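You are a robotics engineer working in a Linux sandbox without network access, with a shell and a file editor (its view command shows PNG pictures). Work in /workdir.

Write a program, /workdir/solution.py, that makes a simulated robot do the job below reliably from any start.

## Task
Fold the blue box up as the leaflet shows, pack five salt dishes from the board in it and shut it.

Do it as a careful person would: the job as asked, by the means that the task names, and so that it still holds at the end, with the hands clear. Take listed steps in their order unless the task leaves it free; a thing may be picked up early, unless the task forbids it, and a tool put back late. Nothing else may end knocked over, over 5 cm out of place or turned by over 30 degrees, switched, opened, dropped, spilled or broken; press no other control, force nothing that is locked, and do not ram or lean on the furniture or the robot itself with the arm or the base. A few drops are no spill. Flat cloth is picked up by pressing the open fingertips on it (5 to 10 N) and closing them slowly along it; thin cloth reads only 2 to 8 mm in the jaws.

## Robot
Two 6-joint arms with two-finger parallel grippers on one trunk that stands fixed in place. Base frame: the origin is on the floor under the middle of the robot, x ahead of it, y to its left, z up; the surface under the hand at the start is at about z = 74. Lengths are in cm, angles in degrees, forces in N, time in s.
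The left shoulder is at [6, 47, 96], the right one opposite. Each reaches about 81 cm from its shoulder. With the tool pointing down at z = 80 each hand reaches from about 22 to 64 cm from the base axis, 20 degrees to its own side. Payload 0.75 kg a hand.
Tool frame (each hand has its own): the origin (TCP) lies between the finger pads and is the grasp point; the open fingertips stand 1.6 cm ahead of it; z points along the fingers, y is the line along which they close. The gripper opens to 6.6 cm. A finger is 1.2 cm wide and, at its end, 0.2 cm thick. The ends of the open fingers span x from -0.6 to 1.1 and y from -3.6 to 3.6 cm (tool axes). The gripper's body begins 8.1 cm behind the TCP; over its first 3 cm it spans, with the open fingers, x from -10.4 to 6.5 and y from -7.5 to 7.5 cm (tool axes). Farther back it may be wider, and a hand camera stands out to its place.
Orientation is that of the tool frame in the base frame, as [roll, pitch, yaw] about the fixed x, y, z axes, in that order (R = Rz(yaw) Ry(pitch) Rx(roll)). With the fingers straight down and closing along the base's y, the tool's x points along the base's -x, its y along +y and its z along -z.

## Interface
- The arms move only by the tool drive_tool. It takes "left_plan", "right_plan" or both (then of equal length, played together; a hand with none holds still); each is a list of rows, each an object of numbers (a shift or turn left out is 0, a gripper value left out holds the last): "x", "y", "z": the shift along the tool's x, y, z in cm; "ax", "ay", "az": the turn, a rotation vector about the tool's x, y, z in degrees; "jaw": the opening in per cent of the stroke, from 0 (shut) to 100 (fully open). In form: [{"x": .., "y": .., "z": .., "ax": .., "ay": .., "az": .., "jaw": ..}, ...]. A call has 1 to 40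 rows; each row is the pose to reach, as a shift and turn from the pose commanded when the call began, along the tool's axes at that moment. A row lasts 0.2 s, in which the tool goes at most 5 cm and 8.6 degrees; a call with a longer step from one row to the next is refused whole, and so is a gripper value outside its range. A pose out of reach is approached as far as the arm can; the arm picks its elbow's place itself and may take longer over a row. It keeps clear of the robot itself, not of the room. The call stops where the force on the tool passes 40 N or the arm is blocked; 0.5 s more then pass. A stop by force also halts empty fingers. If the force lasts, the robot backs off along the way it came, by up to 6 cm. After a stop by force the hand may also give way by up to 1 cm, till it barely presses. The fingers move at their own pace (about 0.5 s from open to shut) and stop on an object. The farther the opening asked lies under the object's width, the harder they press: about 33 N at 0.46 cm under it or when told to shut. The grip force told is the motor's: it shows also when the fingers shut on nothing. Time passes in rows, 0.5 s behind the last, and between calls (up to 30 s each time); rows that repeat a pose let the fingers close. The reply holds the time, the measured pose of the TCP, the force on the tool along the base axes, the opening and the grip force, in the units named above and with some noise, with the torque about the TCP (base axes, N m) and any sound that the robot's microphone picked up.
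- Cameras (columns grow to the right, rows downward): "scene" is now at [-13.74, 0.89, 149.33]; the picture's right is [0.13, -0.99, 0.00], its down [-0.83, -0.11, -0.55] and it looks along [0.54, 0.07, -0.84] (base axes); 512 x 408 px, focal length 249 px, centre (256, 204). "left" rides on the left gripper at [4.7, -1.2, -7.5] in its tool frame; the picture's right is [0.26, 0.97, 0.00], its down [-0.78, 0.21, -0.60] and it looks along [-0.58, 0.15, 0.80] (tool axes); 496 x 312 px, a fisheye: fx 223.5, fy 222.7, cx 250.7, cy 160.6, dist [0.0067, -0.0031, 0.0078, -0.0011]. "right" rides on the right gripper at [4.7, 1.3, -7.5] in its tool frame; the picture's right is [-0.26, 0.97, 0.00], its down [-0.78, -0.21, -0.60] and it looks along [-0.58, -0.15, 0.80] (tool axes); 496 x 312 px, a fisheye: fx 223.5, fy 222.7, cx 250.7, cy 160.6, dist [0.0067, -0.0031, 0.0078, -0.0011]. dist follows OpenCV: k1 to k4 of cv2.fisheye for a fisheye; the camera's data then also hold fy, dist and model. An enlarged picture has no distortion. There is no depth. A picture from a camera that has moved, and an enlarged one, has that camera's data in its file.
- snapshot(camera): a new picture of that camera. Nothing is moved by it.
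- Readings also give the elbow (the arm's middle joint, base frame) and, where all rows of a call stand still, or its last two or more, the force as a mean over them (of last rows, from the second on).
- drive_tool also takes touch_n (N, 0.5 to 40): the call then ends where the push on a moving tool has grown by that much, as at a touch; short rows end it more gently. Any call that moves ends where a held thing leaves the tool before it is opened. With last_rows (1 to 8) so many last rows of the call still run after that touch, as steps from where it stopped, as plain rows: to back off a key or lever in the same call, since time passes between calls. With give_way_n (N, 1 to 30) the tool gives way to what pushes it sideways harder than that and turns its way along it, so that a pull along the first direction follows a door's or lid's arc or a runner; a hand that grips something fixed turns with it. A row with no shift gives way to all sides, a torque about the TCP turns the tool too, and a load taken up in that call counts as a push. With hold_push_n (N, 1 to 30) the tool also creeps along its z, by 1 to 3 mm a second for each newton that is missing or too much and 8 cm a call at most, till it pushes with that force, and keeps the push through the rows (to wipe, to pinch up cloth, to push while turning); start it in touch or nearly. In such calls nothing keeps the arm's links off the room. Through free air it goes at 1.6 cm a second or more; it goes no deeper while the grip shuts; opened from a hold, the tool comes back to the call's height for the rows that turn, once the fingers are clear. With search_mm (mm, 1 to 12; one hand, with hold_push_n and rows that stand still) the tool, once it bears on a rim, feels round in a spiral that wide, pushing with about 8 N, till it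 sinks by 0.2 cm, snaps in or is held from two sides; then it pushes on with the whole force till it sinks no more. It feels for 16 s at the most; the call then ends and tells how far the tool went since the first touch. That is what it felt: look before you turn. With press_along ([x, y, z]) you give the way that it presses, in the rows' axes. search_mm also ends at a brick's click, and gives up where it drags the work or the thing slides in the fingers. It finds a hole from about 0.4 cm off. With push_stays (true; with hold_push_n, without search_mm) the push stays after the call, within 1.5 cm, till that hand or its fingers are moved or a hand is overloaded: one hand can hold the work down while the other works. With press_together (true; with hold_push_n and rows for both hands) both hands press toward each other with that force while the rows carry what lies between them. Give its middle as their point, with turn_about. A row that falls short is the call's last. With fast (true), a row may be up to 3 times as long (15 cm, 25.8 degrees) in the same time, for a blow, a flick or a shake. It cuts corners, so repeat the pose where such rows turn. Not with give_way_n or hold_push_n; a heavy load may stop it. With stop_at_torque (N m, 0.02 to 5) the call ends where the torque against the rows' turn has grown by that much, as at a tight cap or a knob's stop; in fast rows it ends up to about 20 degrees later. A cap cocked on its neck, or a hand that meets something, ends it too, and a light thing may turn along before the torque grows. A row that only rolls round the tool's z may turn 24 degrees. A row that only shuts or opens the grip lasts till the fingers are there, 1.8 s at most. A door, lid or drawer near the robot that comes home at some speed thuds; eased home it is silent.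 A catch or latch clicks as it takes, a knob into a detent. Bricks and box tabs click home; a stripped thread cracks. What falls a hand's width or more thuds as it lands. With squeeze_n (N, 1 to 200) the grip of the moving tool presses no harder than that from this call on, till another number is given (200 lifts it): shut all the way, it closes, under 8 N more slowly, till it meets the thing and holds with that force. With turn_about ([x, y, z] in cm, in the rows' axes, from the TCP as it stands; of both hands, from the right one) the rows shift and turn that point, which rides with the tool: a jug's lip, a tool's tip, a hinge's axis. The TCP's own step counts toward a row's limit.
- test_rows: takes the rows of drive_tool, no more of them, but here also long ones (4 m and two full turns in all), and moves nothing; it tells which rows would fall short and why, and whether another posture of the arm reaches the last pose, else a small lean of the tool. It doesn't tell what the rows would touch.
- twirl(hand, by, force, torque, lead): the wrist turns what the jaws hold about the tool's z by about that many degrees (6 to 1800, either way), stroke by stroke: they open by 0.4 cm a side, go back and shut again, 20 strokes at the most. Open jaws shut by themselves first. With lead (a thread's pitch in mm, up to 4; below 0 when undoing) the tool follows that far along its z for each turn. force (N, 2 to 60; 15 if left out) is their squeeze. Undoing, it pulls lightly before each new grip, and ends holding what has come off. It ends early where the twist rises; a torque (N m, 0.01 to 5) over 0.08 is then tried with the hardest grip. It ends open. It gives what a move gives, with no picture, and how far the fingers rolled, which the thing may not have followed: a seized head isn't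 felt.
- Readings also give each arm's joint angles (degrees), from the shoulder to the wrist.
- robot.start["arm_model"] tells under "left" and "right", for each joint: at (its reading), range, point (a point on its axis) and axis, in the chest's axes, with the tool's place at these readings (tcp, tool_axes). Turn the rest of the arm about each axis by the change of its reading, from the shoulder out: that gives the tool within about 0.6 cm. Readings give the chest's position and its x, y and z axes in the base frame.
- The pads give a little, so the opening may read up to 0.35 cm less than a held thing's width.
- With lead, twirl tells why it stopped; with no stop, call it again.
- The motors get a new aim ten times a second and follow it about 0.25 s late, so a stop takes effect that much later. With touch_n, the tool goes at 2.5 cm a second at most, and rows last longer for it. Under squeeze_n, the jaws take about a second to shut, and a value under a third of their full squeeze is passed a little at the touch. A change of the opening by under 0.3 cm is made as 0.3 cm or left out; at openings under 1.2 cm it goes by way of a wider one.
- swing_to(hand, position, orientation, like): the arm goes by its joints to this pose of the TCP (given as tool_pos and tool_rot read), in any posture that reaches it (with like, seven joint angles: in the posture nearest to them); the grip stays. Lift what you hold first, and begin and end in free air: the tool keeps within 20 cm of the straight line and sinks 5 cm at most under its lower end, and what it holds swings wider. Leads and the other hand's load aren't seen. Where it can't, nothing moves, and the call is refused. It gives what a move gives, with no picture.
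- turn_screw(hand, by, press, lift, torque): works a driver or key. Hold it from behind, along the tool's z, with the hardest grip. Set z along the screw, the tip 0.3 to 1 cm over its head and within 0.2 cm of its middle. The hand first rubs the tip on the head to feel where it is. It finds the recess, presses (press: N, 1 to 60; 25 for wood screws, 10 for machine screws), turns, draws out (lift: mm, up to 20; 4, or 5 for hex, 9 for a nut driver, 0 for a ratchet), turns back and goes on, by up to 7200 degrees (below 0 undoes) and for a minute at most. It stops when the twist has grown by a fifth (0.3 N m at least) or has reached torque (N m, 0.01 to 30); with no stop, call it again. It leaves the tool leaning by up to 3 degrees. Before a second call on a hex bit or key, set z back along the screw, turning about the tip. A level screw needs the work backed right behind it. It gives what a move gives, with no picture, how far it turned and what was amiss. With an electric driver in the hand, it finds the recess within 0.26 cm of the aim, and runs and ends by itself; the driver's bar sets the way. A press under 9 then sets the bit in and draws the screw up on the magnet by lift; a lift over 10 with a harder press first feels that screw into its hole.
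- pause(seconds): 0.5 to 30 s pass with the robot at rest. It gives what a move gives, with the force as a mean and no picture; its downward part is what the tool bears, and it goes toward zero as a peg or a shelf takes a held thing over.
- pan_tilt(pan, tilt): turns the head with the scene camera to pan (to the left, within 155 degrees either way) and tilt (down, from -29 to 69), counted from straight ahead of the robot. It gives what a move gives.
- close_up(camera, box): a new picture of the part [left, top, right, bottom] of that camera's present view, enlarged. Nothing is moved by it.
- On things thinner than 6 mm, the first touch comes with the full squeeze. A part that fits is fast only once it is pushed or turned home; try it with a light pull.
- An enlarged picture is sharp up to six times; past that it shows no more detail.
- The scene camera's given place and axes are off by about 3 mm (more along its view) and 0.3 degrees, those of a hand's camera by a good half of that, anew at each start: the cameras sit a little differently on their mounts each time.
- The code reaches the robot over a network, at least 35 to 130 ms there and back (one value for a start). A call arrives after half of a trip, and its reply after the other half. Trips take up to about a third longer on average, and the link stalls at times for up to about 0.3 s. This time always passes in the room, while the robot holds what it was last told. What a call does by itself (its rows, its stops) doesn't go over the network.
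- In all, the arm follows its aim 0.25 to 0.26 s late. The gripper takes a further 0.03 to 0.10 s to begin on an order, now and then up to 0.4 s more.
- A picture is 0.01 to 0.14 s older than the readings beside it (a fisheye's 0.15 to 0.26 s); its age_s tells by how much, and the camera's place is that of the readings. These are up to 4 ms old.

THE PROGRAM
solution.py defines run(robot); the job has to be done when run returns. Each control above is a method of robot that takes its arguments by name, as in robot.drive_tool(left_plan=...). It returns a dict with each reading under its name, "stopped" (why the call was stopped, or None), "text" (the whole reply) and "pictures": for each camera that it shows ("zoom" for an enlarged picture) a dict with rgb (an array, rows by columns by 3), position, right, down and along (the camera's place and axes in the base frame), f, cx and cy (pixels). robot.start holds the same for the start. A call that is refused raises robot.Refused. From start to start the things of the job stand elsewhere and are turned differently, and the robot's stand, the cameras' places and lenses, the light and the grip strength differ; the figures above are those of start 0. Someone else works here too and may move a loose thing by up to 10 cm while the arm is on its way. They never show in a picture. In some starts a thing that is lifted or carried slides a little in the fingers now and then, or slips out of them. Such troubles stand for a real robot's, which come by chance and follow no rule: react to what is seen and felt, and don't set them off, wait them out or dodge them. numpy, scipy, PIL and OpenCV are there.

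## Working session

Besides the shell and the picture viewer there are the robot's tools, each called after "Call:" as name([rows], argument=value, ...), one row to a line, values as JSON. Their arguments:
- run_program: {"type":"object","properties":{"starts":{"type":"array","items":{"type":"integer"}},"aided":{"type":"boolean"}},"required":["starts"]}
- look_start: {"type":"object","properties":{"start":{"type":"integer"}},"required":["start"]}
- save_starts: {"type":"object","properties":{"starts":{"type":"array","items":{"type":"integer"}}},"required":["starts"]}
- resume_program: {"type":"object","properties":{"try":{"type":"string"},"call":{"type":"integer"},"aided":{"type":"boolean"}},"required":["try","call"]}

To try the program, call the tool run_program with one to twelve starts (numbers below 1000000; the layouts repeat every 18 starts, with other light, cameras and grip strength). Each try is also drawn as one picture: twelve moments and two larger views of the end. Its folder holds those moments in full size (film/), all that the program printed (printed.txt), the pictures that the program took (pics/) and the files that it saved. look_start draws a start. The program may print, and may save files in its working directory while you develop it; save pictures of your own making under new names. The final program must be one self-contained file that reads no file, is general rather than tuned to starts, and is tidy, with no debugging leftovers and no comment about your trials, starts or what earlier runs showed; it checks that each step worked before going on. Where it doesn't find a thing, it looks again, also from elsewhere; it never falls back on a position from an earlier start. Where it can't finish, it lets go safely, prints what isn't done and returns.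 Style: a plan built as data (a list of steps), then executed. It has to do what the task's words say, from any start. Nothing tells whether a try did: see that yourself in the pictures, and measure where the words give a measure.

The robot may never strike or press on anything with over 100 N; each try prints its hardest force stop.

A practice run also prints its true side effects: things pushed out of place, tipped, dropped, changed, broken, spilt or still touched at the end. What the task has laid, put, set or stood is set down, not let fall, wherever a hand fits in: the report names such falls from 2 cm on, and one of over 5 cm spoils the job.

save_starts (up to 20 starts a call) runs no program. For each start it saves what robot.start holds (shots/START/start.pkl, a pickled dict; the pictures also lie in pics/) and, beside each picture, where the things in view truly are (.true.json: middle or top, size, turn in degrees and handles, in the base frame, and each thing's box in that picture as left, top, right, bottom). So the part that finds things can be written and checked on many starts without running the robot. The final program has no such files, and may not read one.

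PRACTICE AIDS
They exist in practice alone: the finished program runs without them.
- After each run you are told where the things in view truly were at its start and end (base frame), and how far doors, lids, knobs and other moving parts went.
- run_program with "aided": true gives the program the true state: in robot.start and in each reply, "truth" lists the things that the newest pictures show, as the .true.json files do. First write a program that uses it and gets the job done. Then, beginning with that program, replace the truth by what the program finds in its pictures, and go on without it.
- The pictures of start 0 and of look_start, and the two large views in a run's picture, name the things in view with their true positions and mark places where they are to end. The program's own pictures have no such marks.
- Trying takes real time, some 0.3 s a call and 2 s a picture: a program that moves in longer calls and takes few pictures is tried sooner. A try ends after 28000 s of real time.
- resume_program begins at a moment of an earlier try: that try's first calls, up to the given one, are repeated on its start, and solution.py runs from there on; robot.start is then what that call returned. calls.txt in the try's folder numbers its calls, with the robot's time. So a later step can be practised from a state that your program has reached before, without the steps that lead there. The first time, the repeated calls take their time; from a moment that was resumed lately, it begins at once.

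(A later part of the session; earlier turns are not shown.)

```bash
cd /workdir && wc -l src/* && cat src/g_folds*
```

```text
   101 src/a_geometry.py
   144 src/b_arm.py
   117 src/c_box.py
    62 src/c_hand.py
   300 src/d_vision.py
   136 src/d_with_track.py
   157 src/e_rig.py
    86 src/e_watch.py
   199 src/f_bench.py
   156 src/f_survey.py
   440 src/g_folds.py
   104 src/h_pack.py
     6 src/head.txt
   130 src/i_plan.py
  2138 total
FLAP = ("front", "top", "inner")


def settled(held):
    """The angle to which a crease springs back after it was held for some seconds."""
    return 0.635 * held - 7


class Folder(Surveyor):
    """The folds of the leaflet."""

    def floor_spots(self, side, xs, nearest):
        """Places on the floor for a holding hand, from `nearest` back toward its own side."""
        s = SIGN[side]
        return [(x, y) for y in np.arange(nearest, 9.1 * s, 1.5 * s) for x in xs]

    def drag(self, poses):
        """Slide the flat blank to a new place under two fingertips, which cannot turn it."""
        def slide(heading, lean):
            press = self.pressing(3.0, 0, heading, lean, 0, STROKE, [self.box], ("floor",))
            hold = inverse(self.box.pose) @ press.work[0].pose
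            ways = [Way(pose @ hold, STROKE, box=Box(pose, self.box.angles)) for pose in poses]
            return press._replace(work=ways, leave=[self.above(ways[-1])])

        self.park("left")
        stroke = slide(*self.choose("right", slide, product((0, 30, 60, -30), (0, 12, 24))))
        self.press("right", stroke, 8.0)
        pulls = 3.0 * unit(np.diff(np.array(poses)[:, :3, 3], axis=0)) - 8.0 * Z_AXIS
        self.go("right", [way._replace(force=pull) for way, pull in zip(stroke.work[1:], pulls)], speed=4, mode=PRESSING)
        self.holding["right"], self.box = None, stroke.work[-1].box
        self.go("right", stroke.leave, mode=PRESSING)

    def side_grip(self, x, lean):
        """The frame, in the box's axes, of fingers on both faces of the right side wall."""
        return inverse(self.box.pose) @ self.box.frames()["right side"] @ frame(
            rot((90, 0, 0)) @ hand(0, lean), (x, -HALF_Y - 1.2, CARD / 2))

    def carry(self, poses):
        """Take the box by a standing wall and slide it to a new place."""
        rolled = self.box.angles["inner"] > 70

        def slide(along, lean):
            grip = frame(hand(90, lean), (0.3 - HALF_X, along, 1.4)) if rolled else self.side_grip(along, lean)

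            def way(pose, gap=0.0, back=0.0):
                return Way(pose @ grip @ frame(p=(0, 0, -back)), gap, box=Box(pose, self.box.angles))

            over, off = way(self.box.pose, 2.8, 3.8), way(poses[-1], 2.8, 3.8)
            return Stroke([self.above(over, 8), over, way(self.box.pose, 2.8)],
                          [way(pose) for pose in poses],
                          [way(poses[-1], 2.8), off, self.above(off, 8)],
                          FLAP + ("right front ear",) if rolled else ("right side", "floor"))

        self.park("left")
        variants = product((-3, -7, 2), (5, 15, -5)) if rolled else product((0, 2), (0, -12, 12))
        self.perform("right", slide, self.choose("right", slide, variants), 0.5)
        self.box = Box(poses[-1], self.box.angles)

    def peel_side(self):
        """Slide a fingertip along the table against the right side's edge, and lift the edge by friction."""
        name = "right side"

        def edge(bank, x, lean, level=0.05):
            R = self.box.hand(0, lean, bank)

            def way(angle, off, up=0.0, push=0.0, down=0.0):
                box = self.box.folded({name: angle})
                panel = box.frames()[name]
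                point = apply(panel, (x, -SIDE_TOP - off, level)) + up * Z_AXIS
                return Way(frame(R, point + R[:, 1] * STROKE / 2), STROKE, push * panel[:3, 1] - down * Z_AXIS, box)

            return Stroke([self.above(way(0, 0.5)), way(0, 0.5, 0.7)],
                          [way(0, 0.5), way(0, 0.5, down=5), way(0, 0.5, down=1.5), way(0, 0, down=1.5),
                           way(0, -0.05, push=4, down=1.5), way(3, -0.08, push=4.5), way(7, -0.08, push=7)]
                          + [way(angle, -0.1, push=8) for angle in range(14, 43, 7)],
                          [way(42, 0), way(42, 1.3), self.above(way(42, 1.3), 5)],
                          (name, "right front ear", "right back ear"))

        variant = self.choose("right", edge, product((10, 13), (0, 3, -3), (0, -10, 10)))
        self.hold_for("right", edge(*variant), self.floor_spots("left", (0,), -1.0))
        stroke = self.begin("right", edge, variant)
        landed = self.go("right", stroke.work[:2], speed=2, mode=PRESSING)[2]
        stroke = edge(*variant, 0.06 + np.clip(landed, -0.25, 0.3))
        self.go("right", stroke.work[2:5], speed=1, mode=PRESSING)
        self.go("right", stroke.work[5:], speed=1.3, mode=PRESSING)
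        self.wait(3)
        self.check("right")
        self.go("right", stroke.leave, speed=5, mode=PRESSING)

    def fold_side(self, side, peak=171, wait=8):
        """Bend a side wall well past where it is to stand, since it springs back."""
        s, name = SIGN[side], side + " side"

        def overbend(out, bank, heading, x, gap=2.4):
            R, start = self.box.hand(heading, 0, -s * bank), self.box.angles[name]

            def way(angle, off=0.0):
                return self.finger_way(self.box.folded({name: angle}), name, (x, s * (HALF_Y + 3.0)), R, s, gap, off)

            first = way(start, 0.4)
            first = first._replace(pose=shifted(first.pose, out * s * self.box.pose[:3, 1]))
            back = [way(angle) for angle in np.linspace(peak, 0.58 * peak, 6)[1:]] + [way(0.5 * peak, 0.8)]
            return Stroke([self.above(first), first],
                          [way(start, 0.3)] + [way(t) for t in np.r_[start + 5:min(peak, 120):9, 120:peak:2, peak]],
                          back + [self.above(back[-1])], (name, side + " front ear", side + " back ear"))

        variant = self.choose(side, overbend, product((1.5, 1.05), (30, 24, 36), (0, -12, 12), (0, -3, 3)))
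        self.hold_for(side, overbend(*variant), self.floor_spots(OTHER[side], (0,), 1.0 * s))
        self.perform(side, overbend, variant, wait)

    def fold_ear(self, side, end):
        """Pinch an ear from above and swing it in by the wrist, well past square."""
        s, e, name = SIGN[side], {"front": -1, "back": 1}[end], f"{side} {end} ear"

        def ear(peak, lean, heading):
            start, wall = self.box.angles[name], self.box.angles[side + " side"]
            spot, turn = (e * (EAR_X + 2.8), s * (HALF_Y + 2.0), CARD / 2), rot((-90 * s, 0, 0)) @ hand(heading, lean)

            def way(angle, gap=0.0):
                share = np.interp(angle - max(start, 0), (0, 30), (0, 1)) * (gap == 0)
                box = self.box.folded({name: angle, side + " side": wall + share * (90.5 - wall)})
                panel = box.frames()[name]
                return Way(frame(panel[:3, :3] @ turn, apply(panel, spot)), gap, -3.0 * share * Z_AXIS, box)

            around, done = way(start, 3.0), way(settled(peak), 2.0)
            return Stroke([self.above(around, 7.5), self.above(around, 4.8), around],
                          [way(t) for t in np.r_[start:peak:7, peak]],
                          [way(t) for t in np.linspace(peak, settled(peak), 7)[1:]] + [done, self.above(done, 7.5)],
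                          (name, side + " side"))

        peaks = (152, 144) if self.box.angles[name] > 40 else (152, 144, 125, 100)
        variant = self.choose("right", ear, product(peaks, (0, -12, 12), (0, 180)), enough=0.65)
        if side == "right":
            self.hold_for("right", ear(*variant), self.floor_spots("left", (0,), 3.0))
        else:
            self.park("left")
        self.perform("right", ear, variant, 7)

    def pin_for(self, stroke, name, spots):
        """The left hand's shut fingertips hold a panel on the table, close to its crease."""
        other = arm_cloud(self.arms["right"], all_ways(stroke))
        boxes = [way.box for way in stroke.work[::-3]]

        def pin(spot, turn, lean, bank):
            heading = self.bearing("left", self.box.at(*spot, 0)) + turn
            return self.pressing(*spot, heading, lean, bank, 0.0, boxes, (name, "floor"))

        variant = self.choose("left", pin, product(spots, (0, -25, 25, -50), (12, 24, 36), (0, 12, -12)), other)
        self.press("left", pin(*variant), 16.0)

    def crease_by_lever(self, name):
        """Start a crease of the floor: the left hand pins the panel, the right one lifts the floor by the right side."""
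        x, share, pins = {"left side": (2.5, 1.0, [(x, HALF_Y + 1.2) for x in (2, 0, 4)]),
                          "front": (2.8, 0.6, [(-HALF_X - 1.2, y) for y in (1, 4, 6, 9, 11)])}[name]

        def lever(angle, lean):
            grip = self.side_grip(x, -lean)

            def way(tip, gap=0.0):
                box = self.box.tipped(name, tip)
                R = (self.box.tipped(name, share * tip).pose @ grip)[:3, :3]
                return Way(frame(R, box.at(*grip[:3, 3])), gap, box=box)

            around = way(0, 2.5)
            over = around._replace(pose=around.pose @ frame(p=(0, 0, -3.8)))
            return Stroke([self.above(over, 9), over, around], [way(t) for t in np.linspace(0, angle, 9)],
                          [around, over, self.above(over, 9)], ("right side", "floor"))

        variant = self.choose("right", lever, product((50, 44), (15, 5, -5, 25) if share < 1 else (0, -12, 12)))
        self.pin_for(lever(*variant), name, pins)
        stroke = self.begin("right", lever, variant, speed=6)
        self.pinch("right", stroke.work[0])
        self.go("right", stroke.work[1:], speed=6, mode=LOADED)
        self.wait(6)
        self.check("right")
        self.go("right", stroke.work[:3:-1], speed=10, mode=LOADED)
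        self.let_go("left")
        self.go("right", stroke.work[3::-1], speed=8, mode=LOADED)
        self.go("right", stroke.leave, mode=PRESSING)

    def lifting(self, wall, name, spot, reach, gives, R, touched):
        """A finger goes under a flap from the right and pushes a wall up against the ears."""
        start = self.box.angles[wall]

        def way(t, off=0.0):
            box = self.box.folded({wall: start + t * (90 - start)})
            box = box.folded({flap: box.angles[flap] + t * give for flap, give in gives.items()})
            return self.finger_way(box, name, spot, R, -1, off=off)

        def beside(way):
            return way._replace(pose=shifted(way.pose, -(spot[1] + reach + 1.3) * self.box.pose[:3, 1]))

        first, back = way(0, 0.3), [way(t) for t in (0.85, 0.7, 0.55)] + [way(0.4, 0.3)]
        return Stroke([self.above(beside(first), 9), beside(first)], [first] + [way(t) for t in np.linspace(0.08, 1, 10)],
                      back + [beside(back[-1]), self.above(beside(back[-1]), 11)], touched)

    def raise_front(self):
        def under_flap(x, bank, heading, lean):
            return self.lifting("front", "inner", (x, -11.3), 12.6, {"top": 7, "inner": 5},
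                                self.box.hand(heading, lean, bank), FLAP)

        variant = self.choose("right", under_flap, product((-12.4, -11.5), (30, 24, 40), (10, 25, 40), (0, -12, -24)))
        self.hold_for("right", under_flap(*variant), self.floor_spots("left", (4.5, 2.5, 0.5), 3.0), ("back",))
        self.perform("right", under_flap, variant, 5)

    def straddling(self, pose, spare, box):
        """From a frame with shut fingers inside the front wall, the way with the other finger `spare` before it."""
        local = inverse(box.pose) @ pose
        wall = apply(inverse(local), [(-HALF_X - CARD / 2, local[1, 3], z) for z in (min(WALL, local[2, 3]), WALL + 0.2)])
        gap = (wall[:, 1] + 0.096 * np.minimum(wall[:, 2], 0)).max() + spare
        return Way(pose @ frame(p=(0, gap / 2, 0)), gap, box=box)

    def roll_front(self):
        """One finger rolls the inner wall over the ears until its tabs meet the floor. A slanted pinch then lifts
        them to their slots, and rocking the pinch strokes them down until they click."""
        def rolled(y, lean, x, z, bank, spare=0.0):
            box = self.box.folded(dict(zip(FLAP, (90, 80, 100))))
            return self.straddling(frame(box.hand(90, lean, bank), box.at(x, y, z)), spare, box)

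        def roll(y, lean):
            front, top, inner = [self.box.angles[name] for name in FLAP]
            shapes = [(front, top, inner, 0, 2.9), (90, top + 6, inner + 4, -18, 3.2),
                      (91, max(45, top + 12), max(8, inner + 6), -18, 2.7), (90, 85, max(15, inner + 12), -3, 2.8),
                      (89, 97, max(35, inner + 18), 14, 3.2), (89, 97, 54, 26, 3.55)]

            def way(t, off=0.0):
                *angles, bank, along = [np.interp(t, range(len(shapes)), values) for values in zip(*shapes)]
                box = self.box.folded(dict(zip(FLAP, angles)))
                pose = self.finger_way(box, "inner", (-TOP_END - along, y), box.hand(90, lean, bank), -1, 0.0, off).pose
                if t < 3:
                    gap = np.interp(t, (0.5, 2.25), (0, way(3).gap))
                    return Way(pose @ frame(p=(0, gap / 2, 0)), gap, box=box)
                return self.straddling(pose, np.interp(t, (3, 5), (0.7, 0.3)), box)

            edge = apply(inverse(self.box.pose) @ self.box.frames()["inner"], (-INNER_END, y, 0))
            first = Way(frame(self.box.hand(90, lean, 10), self.box.at(*edge - (1.5, 0, 1.4))), 0.0, box=self.box)
            opened = rolled(y, lean, -4.6, 1.8, 3, 0.8)
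            return Stroke([self.above(first, 11), first], [way(t) for t in np.linspace(0.25, 5, 20)],
                          [rolled(y, lean, -5.2, 1.5, 32, 0.3), opened, self.above(opened, 10)], FLAP + ("right front ear",))

        variant = self.choose("right", roll, product((-8.0, -6), (5, 15, -5)))
        self.hold_for("right", roll(*variant), self.floor_spots("left", (4.5, 2.5, 0.5), 3.0), ("back",))
        stroke, arm = self.begin("right", roll, variant), self.arms["right"]
        wide, shut = stroke.work[-1], rolled(*variant, -5.4, 1.3, 26)
        self.heard = ""
        self.go("right", stroke.work[:-3], speed=4, mode=LOADED)
        for _ in range(4):
            self.go("right", stroke.work[-3:-1], speed=3, mode=LOADED, settle=2)
            self.go("right", [wide], speed=3, mode=PRESSING)
            self.check("right")
            gaps = [STROKE] * 2
            while len(gaps) < 16 and gaps[-2] - arm.gap > 0.04 and arm.gap > 1.7:
                gaps.append(arm.gap)
                share = np.clip((wide.gap - arm.gap + 0.4) / (wide.gap - shut.gap), 0, 1)
                self.go("right", [Way(blend(wide.pose, shut.pose, share), 0.0)], speed=3, mode=PRESSING, dwell=6)
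                self.check("right")
            for bank in (2, 30, -2, 34) if arm.gap < 2.0 else ():
                turn = about(self.box.at(-EAR_X, 0, 2.2), (bank - 26) * self.box.pose[:3, 1])
                self.go("right", [Way(turn @ shut.pose, 0.0)], speed=1.5, mode=PRESSING, dwell=3)
                self.check("right")
                if "click" in self.heard:
                    break
            if "click" in self.heard:
                break
        self.go("right", stroke.leave, speed=6, mode=PRESSING)

    def crease_back(self):
        """Start the back wall's crease: take the box by its front wall and tip it over that crease."""
        def tipping(angle, y, lean):
            def way(tip, gap=0.0):
                box = self.box.tipped("back", tip)
                return Way(box.pose @ frame(hand(90, lean, np.interp(tip, (0, 12), (0, 6))), (-HALF_X + 0.3, y, 1.2)),
                           gap, box=box)

            around = way(0, 3.0)
            return Stroke([self.above(around, 8), self.above(around, 5), around],
                          [way(t) for t in np.linspace(0, angle, 11)], [around, self.above(around, 8)],
                          FLAP + ("right front ear", "floor"))

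        self.park("left")
        variant = self.choose("right", tipping, product((48, 42, 36), (-4, -8), (5, 15, -5)))
        stroke = self.begin("right", tipping, variant, speed=6)
        self.pinch("right", stroke.work[0])
        self.go("right", stroke.work[1:], speed=6, mode=LOADED)
        self.wait(6)
        self.check("right")
        self.go("right", stroke.work[-2::-1], speed=8, mode=LOADED)
        self.go("right", stroke.leave, mode=PRESSING)

    def gripping(self, box, name, spot, slant=0.0, gap=0.0, down=0.0):
        """The fingers on both faces of a panel of the lid, pointing toward the back wall."""
        panel = box.frames()[name]
        return Way(frame(panel[:3, :3] @ rot_y(90) @ hand(90, 0, slant), apply(panel, (*spot, CARD / 2))),
                   gap, -down * Z_AXIS, box)

    def raise_back(self):
        """Pinch the lid's end and swing it up until the back wall meets the ears, then on over the box,
        so that afterwards the lid stands upright by itself."""
        back, lid, depth = self.box.angles["back"], self.box.angles["lid"], 5.3

        def swing(peak, tilt, y, turn):
            def way(back, lid, slant=0.0, spare=0.0):
                gap = max(0.0, depth * (sind(-slant) - 0.096 * cosd(slant))) + 2 * spare
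                way = self.gripping(self.box.folded({"back": back, "lid": lid}), "lid", (TUCK_END - depth, y), slant, gap)
                return way._replace(pose=way.pose @ frame(p=(0, spare - gap / 2, 0)))

            slant = min(0.0, back + lid + tilt - 90)
            around, done = way(back, lid, slant, 1.0), way(48, settled(peak), 0, 1.3)
            behind = around._replace(pose=shifted(around.pose, (depth + 1) * around.box.frames()["lid"][:3, 0]))
            return flipped(Stroke([self.above(behind, 12), behind, around],
                                  [way(angle, lid) for angle in np.linspace(back - slant, 90, 8)]
                                  + [way(90, angle, -5) for angle in np.linspace(lid + 6, peak, 9)],
                                  [way(90 - 42 * t, peak + t * (settled(peak) - peak)) for t in np.linspace(0.15, 1, 7)]
                                  + [done, self.above(done, 20)], ("lid", "tuck")), turn)

        self.park("left")
        variant = self.choose("right", swing, product((68, 62), (60, 50, 40), (-2, -6, 3), (0, 180)), enough=0.6)
        self.perform("right", swing, variant, 8, speed=5)

    def fold_wing(self, side):
        """Pinch a wing of the lid from above and swing it in by the wrist."""
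        s, name = SIGN[side], side + " wing"

        def swing(tilt, turn, peak=164):
            start, back = self.box.angles[name], self.box.angles["back"]

            def way(angle, gap=0.0):
                share = np.interp(angle - start, (0, 40), (0, 1))
                box = self.box.folded({name: angle, "back": back + 10 * share * (gap == 0), "tuck": min(0.0, 150 - 1.3 * angle)})
                way = self.gripping(box, name, (18.8, s * 14.8), 0, gap)
                return way._replace(pose=way.pose @ frame(rot_y(s * np.interp(angle, (70, 125), (tilt, 30)))))

            def over(way, up, before=0.0):
                return way._replace(pose=shifted(way.pose, way.box.frames()["lid"][:3, :3] @ (up, 0, before)))

            around, done = way(start, 3.0), way(settled(peak), 2.0)
            return flipped(Stroke([over(around, 2.5, 5 * cosd(min(start, 90)) + 2), over(around, 2.5), around],
                                  [way(t) for t in np.r_[start:peak:7, peak]],
                                  [way(t) for t in np.linspace(peak, settled(peak), 7)[1:]] + [done, over(done, 2.5), over(done, 3, 4)],
                                  (name, "tuck", "lid")), turn)

        variant = self.choose("right", swing, product((30, 20, 10, 0), (90 - 90 * s, 90 + 90 * s)), enough=0.6)
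        self.lean_on_front(swing(*variant))
        self.perform("right", swing, variant, 8)

    def lean_on_front(self, stroke):
        """The left hand's shut fingers press on the top of the front wall."""
        other = arm_cloud(self.arms["right"], all_ways(stroke)[::2] + stroke.work[-1:])
        boxes = [way.box for way in stroke.work[::-4]]

        def rest(spin, y, lean, turn):
            heading = self.bearing("left", self.box.at(-HALF_X, y, 0)) + turn
            return flipped(self.pressing(-HALF_X + 0.4 + 0.5 * cosd(heading), y, heading, lean, 0, 0.0, boxes, FLAP,
                                         WALL + 0.15), spin)

        self.press("left", rest(*self.choose("left", rest, product((0, 90, -90), (0, -5, 5, -9, 9), (25, 40), (0, -25, 25)), other)), 12.0)

    def fold_tuck(self):
        """Pinch the lid's front flap and turn it inward, drawing the lid back to give the hand room."""
        def turning(shape, y, lean, turn):
            peak, low = shape
            back, lid, start = [self.box.angles[name] for name in ("back", "lid", "tuck")]

            def way(angle, share, gap=0.0, lead=0.0):
                share = 1 + share * (low / (back + lid) - 1)
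                box = self.box.folded({"back": share * back, "lid": share * lid, "tuck": angle})
                way = self.gripping(box, "tuck", (LID_END + 0.9, y), -lead, gap)
                return way._replace(pose=way.pose @ frame(rot_y(-lean)))

            around, done = way(start, 0, 2.6), way(settled(peak), 0.4, 2.2)
            over, off = [way._replace(pose=way.pose @ frame(p=(0, 0, -4))) for way in (around, done)]
            return flipped(Stroke([self.above(over, 21), over, around],
                                  [way(start + t * (peak - start), t ** 2, 0, 5 * (t > 0)) for t in np.linspace(0, 1, 14)],
                                  [way(peak + t * (settled(peak) - peak), 1 - 0.6 * t) for t in np.linspace(0, 1, 7)[1:]]
                                  + [done, off], ("tuck", "lid")), turn)

        variant = self.choose("right", turning, product(((115, 45), (115, 35), (115, 25), (105, 25)), (4, -4), (0, 15), (0, 180)))
        self.lean_on_front(turning(*variant))
        self.perform("right", turning, variant, 6, speed=6)

    def lid_way(self, back, lid, lean, turn, off=0.0):
        """One finger on the lid's outer face, the other behind the back wall as soon as it gets there."""
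        box = self.box.folded({"back": back, "lid": lid})
        spot = apply(inverse(box.pose) @ box.frames()["lid"], (BEND_X + 5.7, 0, -off))
        bank = min(58.0, np.degrees(np.arccos(np.clip((HALF_X + CARD / 2 - spot[0]) / STROKE, 0, 1))))
        R = hand(90, lean, bank)
        return Way(box.pose @ frame(R, spot - R[:, 1] * STROKE / 2) @ frame(rot_z(turn)), STROKE, box=box)

    def shut_lid(self):
        """The right hand brings the lid down and backs the hinge. The left one keeps the box from sliding
        and guides the flap in, whose spring then holds the lid."""
        def lowering(lean, turn):
            back, lid = self.box.angles["back"], self.box.angles["lid"]
            first = self.lid_way(back, lid, lean, turn, 1.2)
            behind = first._replace(pose=first.pose @ frame(p=(0, 0, -3)))
            shapes = list(np.linspace((back, lid), (90, 42), 9)) + [(90, 60), (90, 67)]
            work = [self.lid_way(*shape, lean, turn) for shape in shapes]
            return Stroke([self.above(behind, 8), behind, first], work, [], ("lid", "back"))

        variant = self.choose("right", lowering, product((0, 15, -15), (0, 180)))
        other = arm_cloud(self.arms["right"], all_ways(lowering(*variant))[::2])

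        def guiding(heading, y, spin, lean):
            def way(x, z):
                return Way(frame(self.box.hand(heading, lean) @ rot_z(spin), self.box.at(x, y, z)), 0.0)

            return Stroke([way(-8.3, 7.5), way(-7.6, 2.5), way(-6.5, 2.5)],
                          [way(-8.3, 2.7), way(-8.3, 6.7), way(-7.3, 6.7), way(-5.9, 6.2), way(-4.45, 5.8)],
                          [way(-7.5, 5.9), way(-7.6, 2.5), way(-6.5, 2.5)], ())

        def lower(lid, backing, down):
            force = -backing * self.box.pose[:3, 0] - down * Z_AXIS
            miss = self.go("right", [self.lid_way(90, lid, *variant)._replace(force=force)], speed=2, mode=PRESSING)[2]
            self.check("right")
            return miss

        posture = self.choose("left", guiding, product((15, 25, 5, -10), (0, -4, -8), (-90, 90), (45, 52)), other)
        guide = self.begin("left", guiding, posture, speed=5)
        work = self.begin("right", lowering, variant).work
        work = [way._replace(force=-np.interp(way.box.angles["back"], (65, 90), (0, 5)) * self.box.pose[:3, 0]) for way in work]
        self.go("right", work[:6], speed=4, mode=LOADED)
        self.go("right", work[6:9], speed=3, mode=PRESSING)
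        lower(60, 3, 2)
        lower(67, 2, 1)
        self.wait(2)
        self.box = work[-1].box
        self.look()
        guide = guiding(*posture)
        self.go("left", guide.work[:3], speed=4, settle=1)
        self.go("left", guide.work[3:], speed=3, settle=2)
        self.check("left")
        lower(72, 0, 2)
        lower(78, 0, 2)
        self.go("left", guide.leave, speed=4)
        if lower(84, 0, 2) < 0.7:
            lower(90, 0, 2)
            lower(90, 0, 5)
            self.wait(10)
        self.go("right", [self.above(self.lid_way(90, 90, *variant), 14)], speed=5, mode=PRESSING)
        self.go("left", guide.enter[::-1], mode=PRESSING)
```

```bash
cd /workdir && cat src/i_plan* src/f_bench*
```

```text
# ---------------------------------------------------------------- the plan

FLAT_PLACE = Place(vec(34.0, -17.0, 0), vec(2, 2, 9), 1.6)
OPEN_PLACE = Place(vec(35.0, -17.0, 2), vec(2, 2, 9), 1.6)
FRONT_PLACE = Place(vec(35.8, -15.0, 8), vec(1, 3, 6), 1.0)
BACK_PLACE = Place(vec(35.5, -20.5, -66), vec(2, 3, 4), 1.5)
LID_PLACE = Place(vec(35.5, -13.5, -88), vec(1.5, 2, 6), 1.5)

# What a step is called, where the box must be for it, what does it, the angles it should leave, the measures it must,
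# how often it is tried again, and whether it is done even when the job has been given up.
Step = namedtuple("Step", "name place action expect need tries tidying", defaults=({}, {}, 4, False))


def side_step(side):
    return Step(f"stand the {side} side wall up", OPEN_PLACE, ("fold_side", side),
                {side + " side": 96, side + " front ear": -44, side + " back ear": -44}, {side + " side": (84, 115)})


def ear_step(side, end):
    name = f"{side} {end} ear"
    return Step(f"turn the {name} in", OPEN_PLACE, ("fold_ear", side, end), {name: 84, side + " side": 91}, {name: (79, 115)})


def wing_step(side):
    name = side + " wing"
    return Step(f"fold the lid's {name}", LID_PLACE, ("fold_wing", side), {name: 89}, {name: (83, 115)})


PLAN = [
    Step("push the board aside", None, ("push_board", "right", "board_aside"), need={"board_aside": (0, 2)}, tries=2),
    Step("lift the right side wall's edge", FLAT_PLACE, ("peel_side",), {"right side": 20}, {"right side": (11, 115)}),
    Step("raise the right side wall", FLAT_PLACE, ("fold_side", "right", 105, 3), {"right side": 58}, {"right side": (42, 115)}),
    Step("start the left side wall's crease", OPEN_PLACE, ("crease_by_lever", "left side"), {"left side": 20}, {"left side": (11, 115)}),
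    side_step("left"),
    side_step("right"),
    ear_step("right", "back"),
    ear_step("right", "front"),
    ear_step("left", "back"),
    ear_step("left", "front"),
    Step("start the front wall's crease", FRONT_PLACE, ("crease_by_lever", "front"), {"front": 21}, {"front": (11, 100)}),
    Step("raise the front wall", FRONT_PLACE, ("raise_front",), {"front": 48}, {"front": (38, 100)}),
    Step("roll the inner wall into its slots", FRONT_PLACE, ("roll_front",), dict(front=90, top=82, inner=98),
         dict(front=(84, 96), top=(68, 110), inner=(78, 112))),
    Step("start the back wall's crease", FRONT_PLACE, ("crease_back",), {"back": 17}, {"back": (9, 100)}),
    Step("raise the back wall", BACK_PLACE, ("raise_back",), dict(back=46, lid=33), dict(back=(32, 100), lid=(25, 70))),
    wing_step("right"),
    wing_step("left"),
    Step("fold the lid's flap", LID_PLACE, ("fold_tuck",), dict(back=31, lid=32, tuck=67), {"tuck": (48, 85)}),
    *[Step(f"pack dish {count}", LID_PLACE, ("pack_dish",), need={"dishes": (count, DISH_COUNT)}, tries=6)
      for count in range(1, DISH_COUNT + 1)],
    Step("shut the lid", LID_PLACE, ("shut_lid",), dict(back=88, lid=93, tuck=86), dict(back=(82, 96), lid=(85, 102))),
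    Step("push the board back", None, ("push_board", "left", "board_back"), need={"board_back": (0, 2)}, tidying=True),
]


class Job(Packer):
    """Carries the plan out."""

    place = None

    def measure(self, name):
        if name in self.box.angles:
            return self.box.angles[name]
        return len(self.packed) if name == "dishes" else np.linalg.norm(getattr(self, name)())

    def meets(self, need):
        return all(low <= self.measure(name) <= high for name, (low, high) in need.items())

    def bring_to(self, place, leeway):
        """Move the box to the best free place, unless it lies within some centimetres of it."""
        standing = self.box.angles["right side"] > 40
        for _ in range(3 if place else 0):
            poses = self.way_to(place, standing)
            distance, angle = apart(self.box.pose, poses[-1])
            if distance < leeway and angle < 3.5 * leeway:
                return
            (self.carry if standing else self.drag)(poses)
            self.look()
            leeway = 2.0

    def carry_out(self, step):
        leeway, reason = 2.0 if step.place is not self.place else 4.0, "it does not stay as it should"
        self.place = step.place
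        for _ in range(step.tries + 1):
            if self.meets(step.need):
                return
            try:
                self.bring_to(step.place, leeway)
                getattr(self, step.action[0])(*step.action[1:])
            except (Moved, Cramped) as trouble:
                leeway, reason = 0.7, trouble
                self.note("trouble", trouble)
                continue
            except Blocked as trouble:
                reason = trouble
                self.note("trouble", trouble)
                for side in reversed(SIDES):
                    self.retreat(side)
            self.look(step.expect)
            if "dishes" in step.need:
                self.count_dishes()
        if not self.meets(step.need):
            raise Trouble(reason)

    def attempt(self, name, action, *arguments):
        """Whether something could be done; if not, the hands let go and the reason is told."""
        try:
            action(*arguments)
            return True
        except (Trouble, self.robot.Refused) as trouble:
            print(f"Could not {name}: {trouble}.")
        for side in reversed(SIDES):
            with suppress(Trouble, self.robot.Refused):
                self.retreat(side)
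        return False

    def work_through(self, plan):
        """Do the steps in their order. Once one has failed, only tidy up, and tell what is left."""
        if not (self.attempt("find the box", self.find_blank_and_calibrate) and self.attempt("find the dishes", self.survey)):
            return print("Nothing is done.")
        undone = []
        for step in plan:
            if (undone and not step.tidying) or not self.attempt(step.name, self.carry_out, step):
                undone.append(step.name)
        self.attempt("take the hands away", self.park_both)
        print("Not done: " + "; ".join(undone) if undone else "The box is folded, packed and shut.")


def run(robot):
    Job(robot).work_through(PLAN)
# ---------------------------------------------------------------- the work bench

# A piece of work for one hand: the ways in, through the work and out again, and the panels that it may touch.
Stroke = namedtuple("Stroke", "enter work leave touched")
ROOMY = 1.0         # a posture with this clearance is taken without a further search


def all_ways(stroke):
    return stroke.enter + stroke.work + stroke.leave


def flipped(stroke, turn):
    """The same stroke with the hand turned about its fingers."""
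    def flip(ways):
        return [way._replace(pose=way.pose @ frame(rot_z(turn))) for way in ways]

    return Stroke(flip(stroke.enter), flip(stroke.work), flip(stroke.leave), stroke.touched)


class Moved(Trouble):
    """A thing is no longer where the step was planned for."""


class Cramped(Trouble):
    """A hand has no room for its work where the box is now."""


class Bench(Watcher):
    """Hands that find their way among the things on the table."""

    def __init__(self, robot):
        super().__init__(robot)
        self.holding = dict.fromkeys(SIDES)     # the way at which a hand presses on the card

    def here(self, side):
        arm = self.arms[side]
        return Way(arm.tip(arm.goal), arm.opening)

    def room(self, side, ways, other=None, touched=(), needed=-np.inf):
        return clearance(self.arms[side], ways, self.table, self.things, other, touched, needed)

    def choose(self, side, make, variants, other=None, enough=ROOMY, least=-0.3):
        """The first variant whose stroke has room enough, else the one with the most."""
        best = (least, None)
        for variant in variants:
            stroke = make(*variant)
            room = self.room(side, all_ways(stroke), other, stroke.touched, best[0])
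            if room > best[0]:
                best = room, variant
            if room >= enough:
                break
        if best[1] is None:
            raise Cramped(f"the {side} hand has no room for its work")
        self.note(side, make.__name__, best)
        return best[1]

    def above(self, way, height=7.0):
        """The same way with the lower fingertip lifted to a height over the table."""
        lowest = way.pose[2, 3] - abs(way.pose[2, 1]) * way.gap / 2
        return Way(shifted(way.pose, max(1.0, self.table + height - lowest) * Z_AXIS), way.gap, box=way.box)

    def route(self, side, goal):
        """The roomiest of some routes through the air, with its clearance."""
        arm, start = self.arms[side], self.here(side)
        q0, q1 = arm.goal, arm.joints_for(goal.pose)
        other = arm_cloud(self.arms[OTHER[side]], [self.here(OTHER[side])])
        count = int(max(apart(start.pose, goal.pose)[0] / 2.5, np.abs(q1 - q0).max() / 8)) + 3
        best = (-np.inf, None)
        for lift, straight in product((0, 4, 9, 15), (1, 0)):
            ways = []
            for t in np.linspace(0, 1, count + 1)[1:]:
                pose = arm.tip(q0 + t * (q1 - q0))
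                line = start.pose[:3, 3] + t * (goal.pose[:3, 3] - start.pose[:3, 3])
                rise = lift * min(1, 4 * t, 4 - 4 * t) * Z_AXIS
                ways.append(Way(shifted(pose, straight * (line - pose[:3, 3]) + rise), goal.gap, box=self.box))
            room = self.room(side, ways[:-1], other, needed=best[0])
            if room > best[0]:
                best = room, ways
            if room >= ROOMY:
                break
        return best

    def travel(self, side, goal):
        self.let_go(side)
        room, ways = self.route(side, goal)
        if room < 0.3 and not self.holding[OTHER[side]]:
            self.park(OTHER[side])
            room, ways = self.route(side, goal)
        if room < -0.3:
            raise Cramped(f"the {side} hand finds no way through")
        self.go(side, ways, speed=14)

    def approach(self, side, goal):
        """Travel, and see that the box is still in its place."""
        planned = self.box.pose
        self.travel(side, goal)
        self.look()
        distance, angle = apart(planned, self.box.pose)
        if distance > 1.2 or angle > 5:
            raise Moved("the box keeps moving")

    def park(self, side):
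        """Take a hand out of the way, and out of the scene camera's view of the box."""
        s = SIGN[side]
        goal = Way(frame(hand(-30 * s), (36, 48 * s, self.table + 17)), self.arms[side].opening)
        if apart(self.here(side).pose, goal.pose)[0] > 1:
            self.let_go(side)
            self.go(side, self.route(side, goal)[1], speed=14)

    def park_both(self):
        for side in reversed(SIDES):
            self.park(side)

    # -------------------------------------------- holding the card down

    def pressing(self, x, y, heading, lean, bank, gap, boxes, touched, z=CARD):
        """Fingertips on the card that lies on the table, while the box takes the given shapes."""
        pose = frame(self.box.hand(heading, lean, bank), self.box.at(x, y, z))
        pose = shifted(pose, (pose[2, 3] - apply(pose, hand_points(gap))[:, 2].min()) * Z_AXIS)
        down = Way(pose, gap, box=self.box)
        return Stroke([self.above(down), self.above(down, z + 1.0)], [down._replace(box=box) for box in boxes], [], touched)

    def press(self, side, stroke, force):
        other = arm_cloud(self.arms[OTHER[side]], [self.here(OTHER[side])])
        if self.room(side, [way._replace(box=None) for way in stroke.enter], other) < ROOMY:
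            self.park(OTHER[side])
        self.approach(side, stroke.enter[0])
        self.go(side, stroke.enter[1:], settle=1)
        down = stroke.work[0]
        self.go(side, [down, Way(down.pose, down.gap, -force * Z_AXIS)], speed=2, mode=PRESSING)
        self.holding[side] = stroke

    def let_go(self, side):
        stroke, self.holding[side] = self.holding[side], None
        if stroke:
            self.go(side, stroke.enter[::-1], speed=12, mode=PRESSING)

    def bearing(self, side, point):
        """The way from an arm's shoulder to a point, in degrees from the box's x."""
        way = (point - self.arms[side].shoulder) @ self.box.pose[:3, :3]
        return np.degrees(np.arctan2(way[1], way[0]))

    def hold_for(self, worker, stroke, spots, panels=(), force=15.0):
        """Let the other hand hold the card down at the first of the spots that leaves room for the stroke."""
        side, touched = OTHER[worker], ("floor", *panels)
        other = arm_cloud(self.arms[worker], all_ways(stroke)[::2] + stroke.work[-1:])
        boxes = [way.box for way in stroke.work[::-4]]
        now = self.holding[side]
        if now and now.touched == touched and min(
                np.linalg.norm(now.work[0].pose[:3, 3] - self.box.at(*spot, CARD)) for spot in spots) < 1.5:
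            if self.room(side, [now.work[0]._replace(box=box) for box in boxes], other, touched) >= 0.7 * ROOMY:
                return

        def holder(gap, spot, turn, lean):
            return self.pressing(*spot, self.bearing(side, self.box.at(*spot, 0)) + turn, lean, 0, gap, boxes, touched)

        variant = self.choose(side, holder, product((STROKE, 3.5), spots, (0, 25, -25, 50, -50), (12, 24, 30, 36, 42, 0)), other)
        self.let_go(worker)
        self.press(side, holder(*variant), force)

    # -------------------------------------------- folding with one finger

    def finger_way(self, box, name, spot, R, which, gap=STROKE, off=0.0):
        """One finger at a panel's outer face, or `off` from it, and above the table."""
        pose = shifted(touching(box, name, spot, R, which, gap), -off * box.frames()[name][:3, 2])
        lowest = apply(pose, finger(which, gap)[:14])[:, 2].min()
        return Way(shifted(pose, max(0.0, self.table + 0.2 - lowest) * Z_AXIS), gap, box=box)

    def begin(self, side, make, variant, speed=10.0):
        """Bring a hand to the start of its work, by a last look from close above it."""
        self.approach(side, make(*variant).enter[0])
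        stroke = make(*variant)
        self.go(side, stroke.enter, speed=speed, settle=1)
        return stroke

    def pinch(self, side, way):
        self.go(side, [way], mode=PRESSING, dwell=2)
        if self.arms[side].gap < 0.08:
            raise Blocked("the fingers shut on nothing")

    def perform(self, side, make, variant, wait, speed=4.0):
        stroke = self.begin(side, make, variant)
        if stroke.work[0].gap == 0:
            self.pinch(side, stroke.work[0])
        self.go(side, stroke.work, speed=speed, mode=LOADED)
        self.wait(wait)
        self.check(side)
        self.go(side, stroke.leave, speed=8, mode=LOADED)

    def retreat(self, side):
        """Let go of whatever a hand has, and draw it back along its fingers and up."""
        if self.holding[side]:
            return self.let_go(side)
        arm = self.arms[side]
        now = Way(arm.tip(), min(STROKE, arm.gap + 1.2))
        arm.goal = arm.joints
        back = Way(now.pose @ frame(p=(0, 0, -4)), now.gap)
        ways = [way for way in (now, back, self.above(back, 12)) if self.room(side, [way]) > -0.5]
        self.go(side, ways or [now], speed=6, mode=PRESSING)
```

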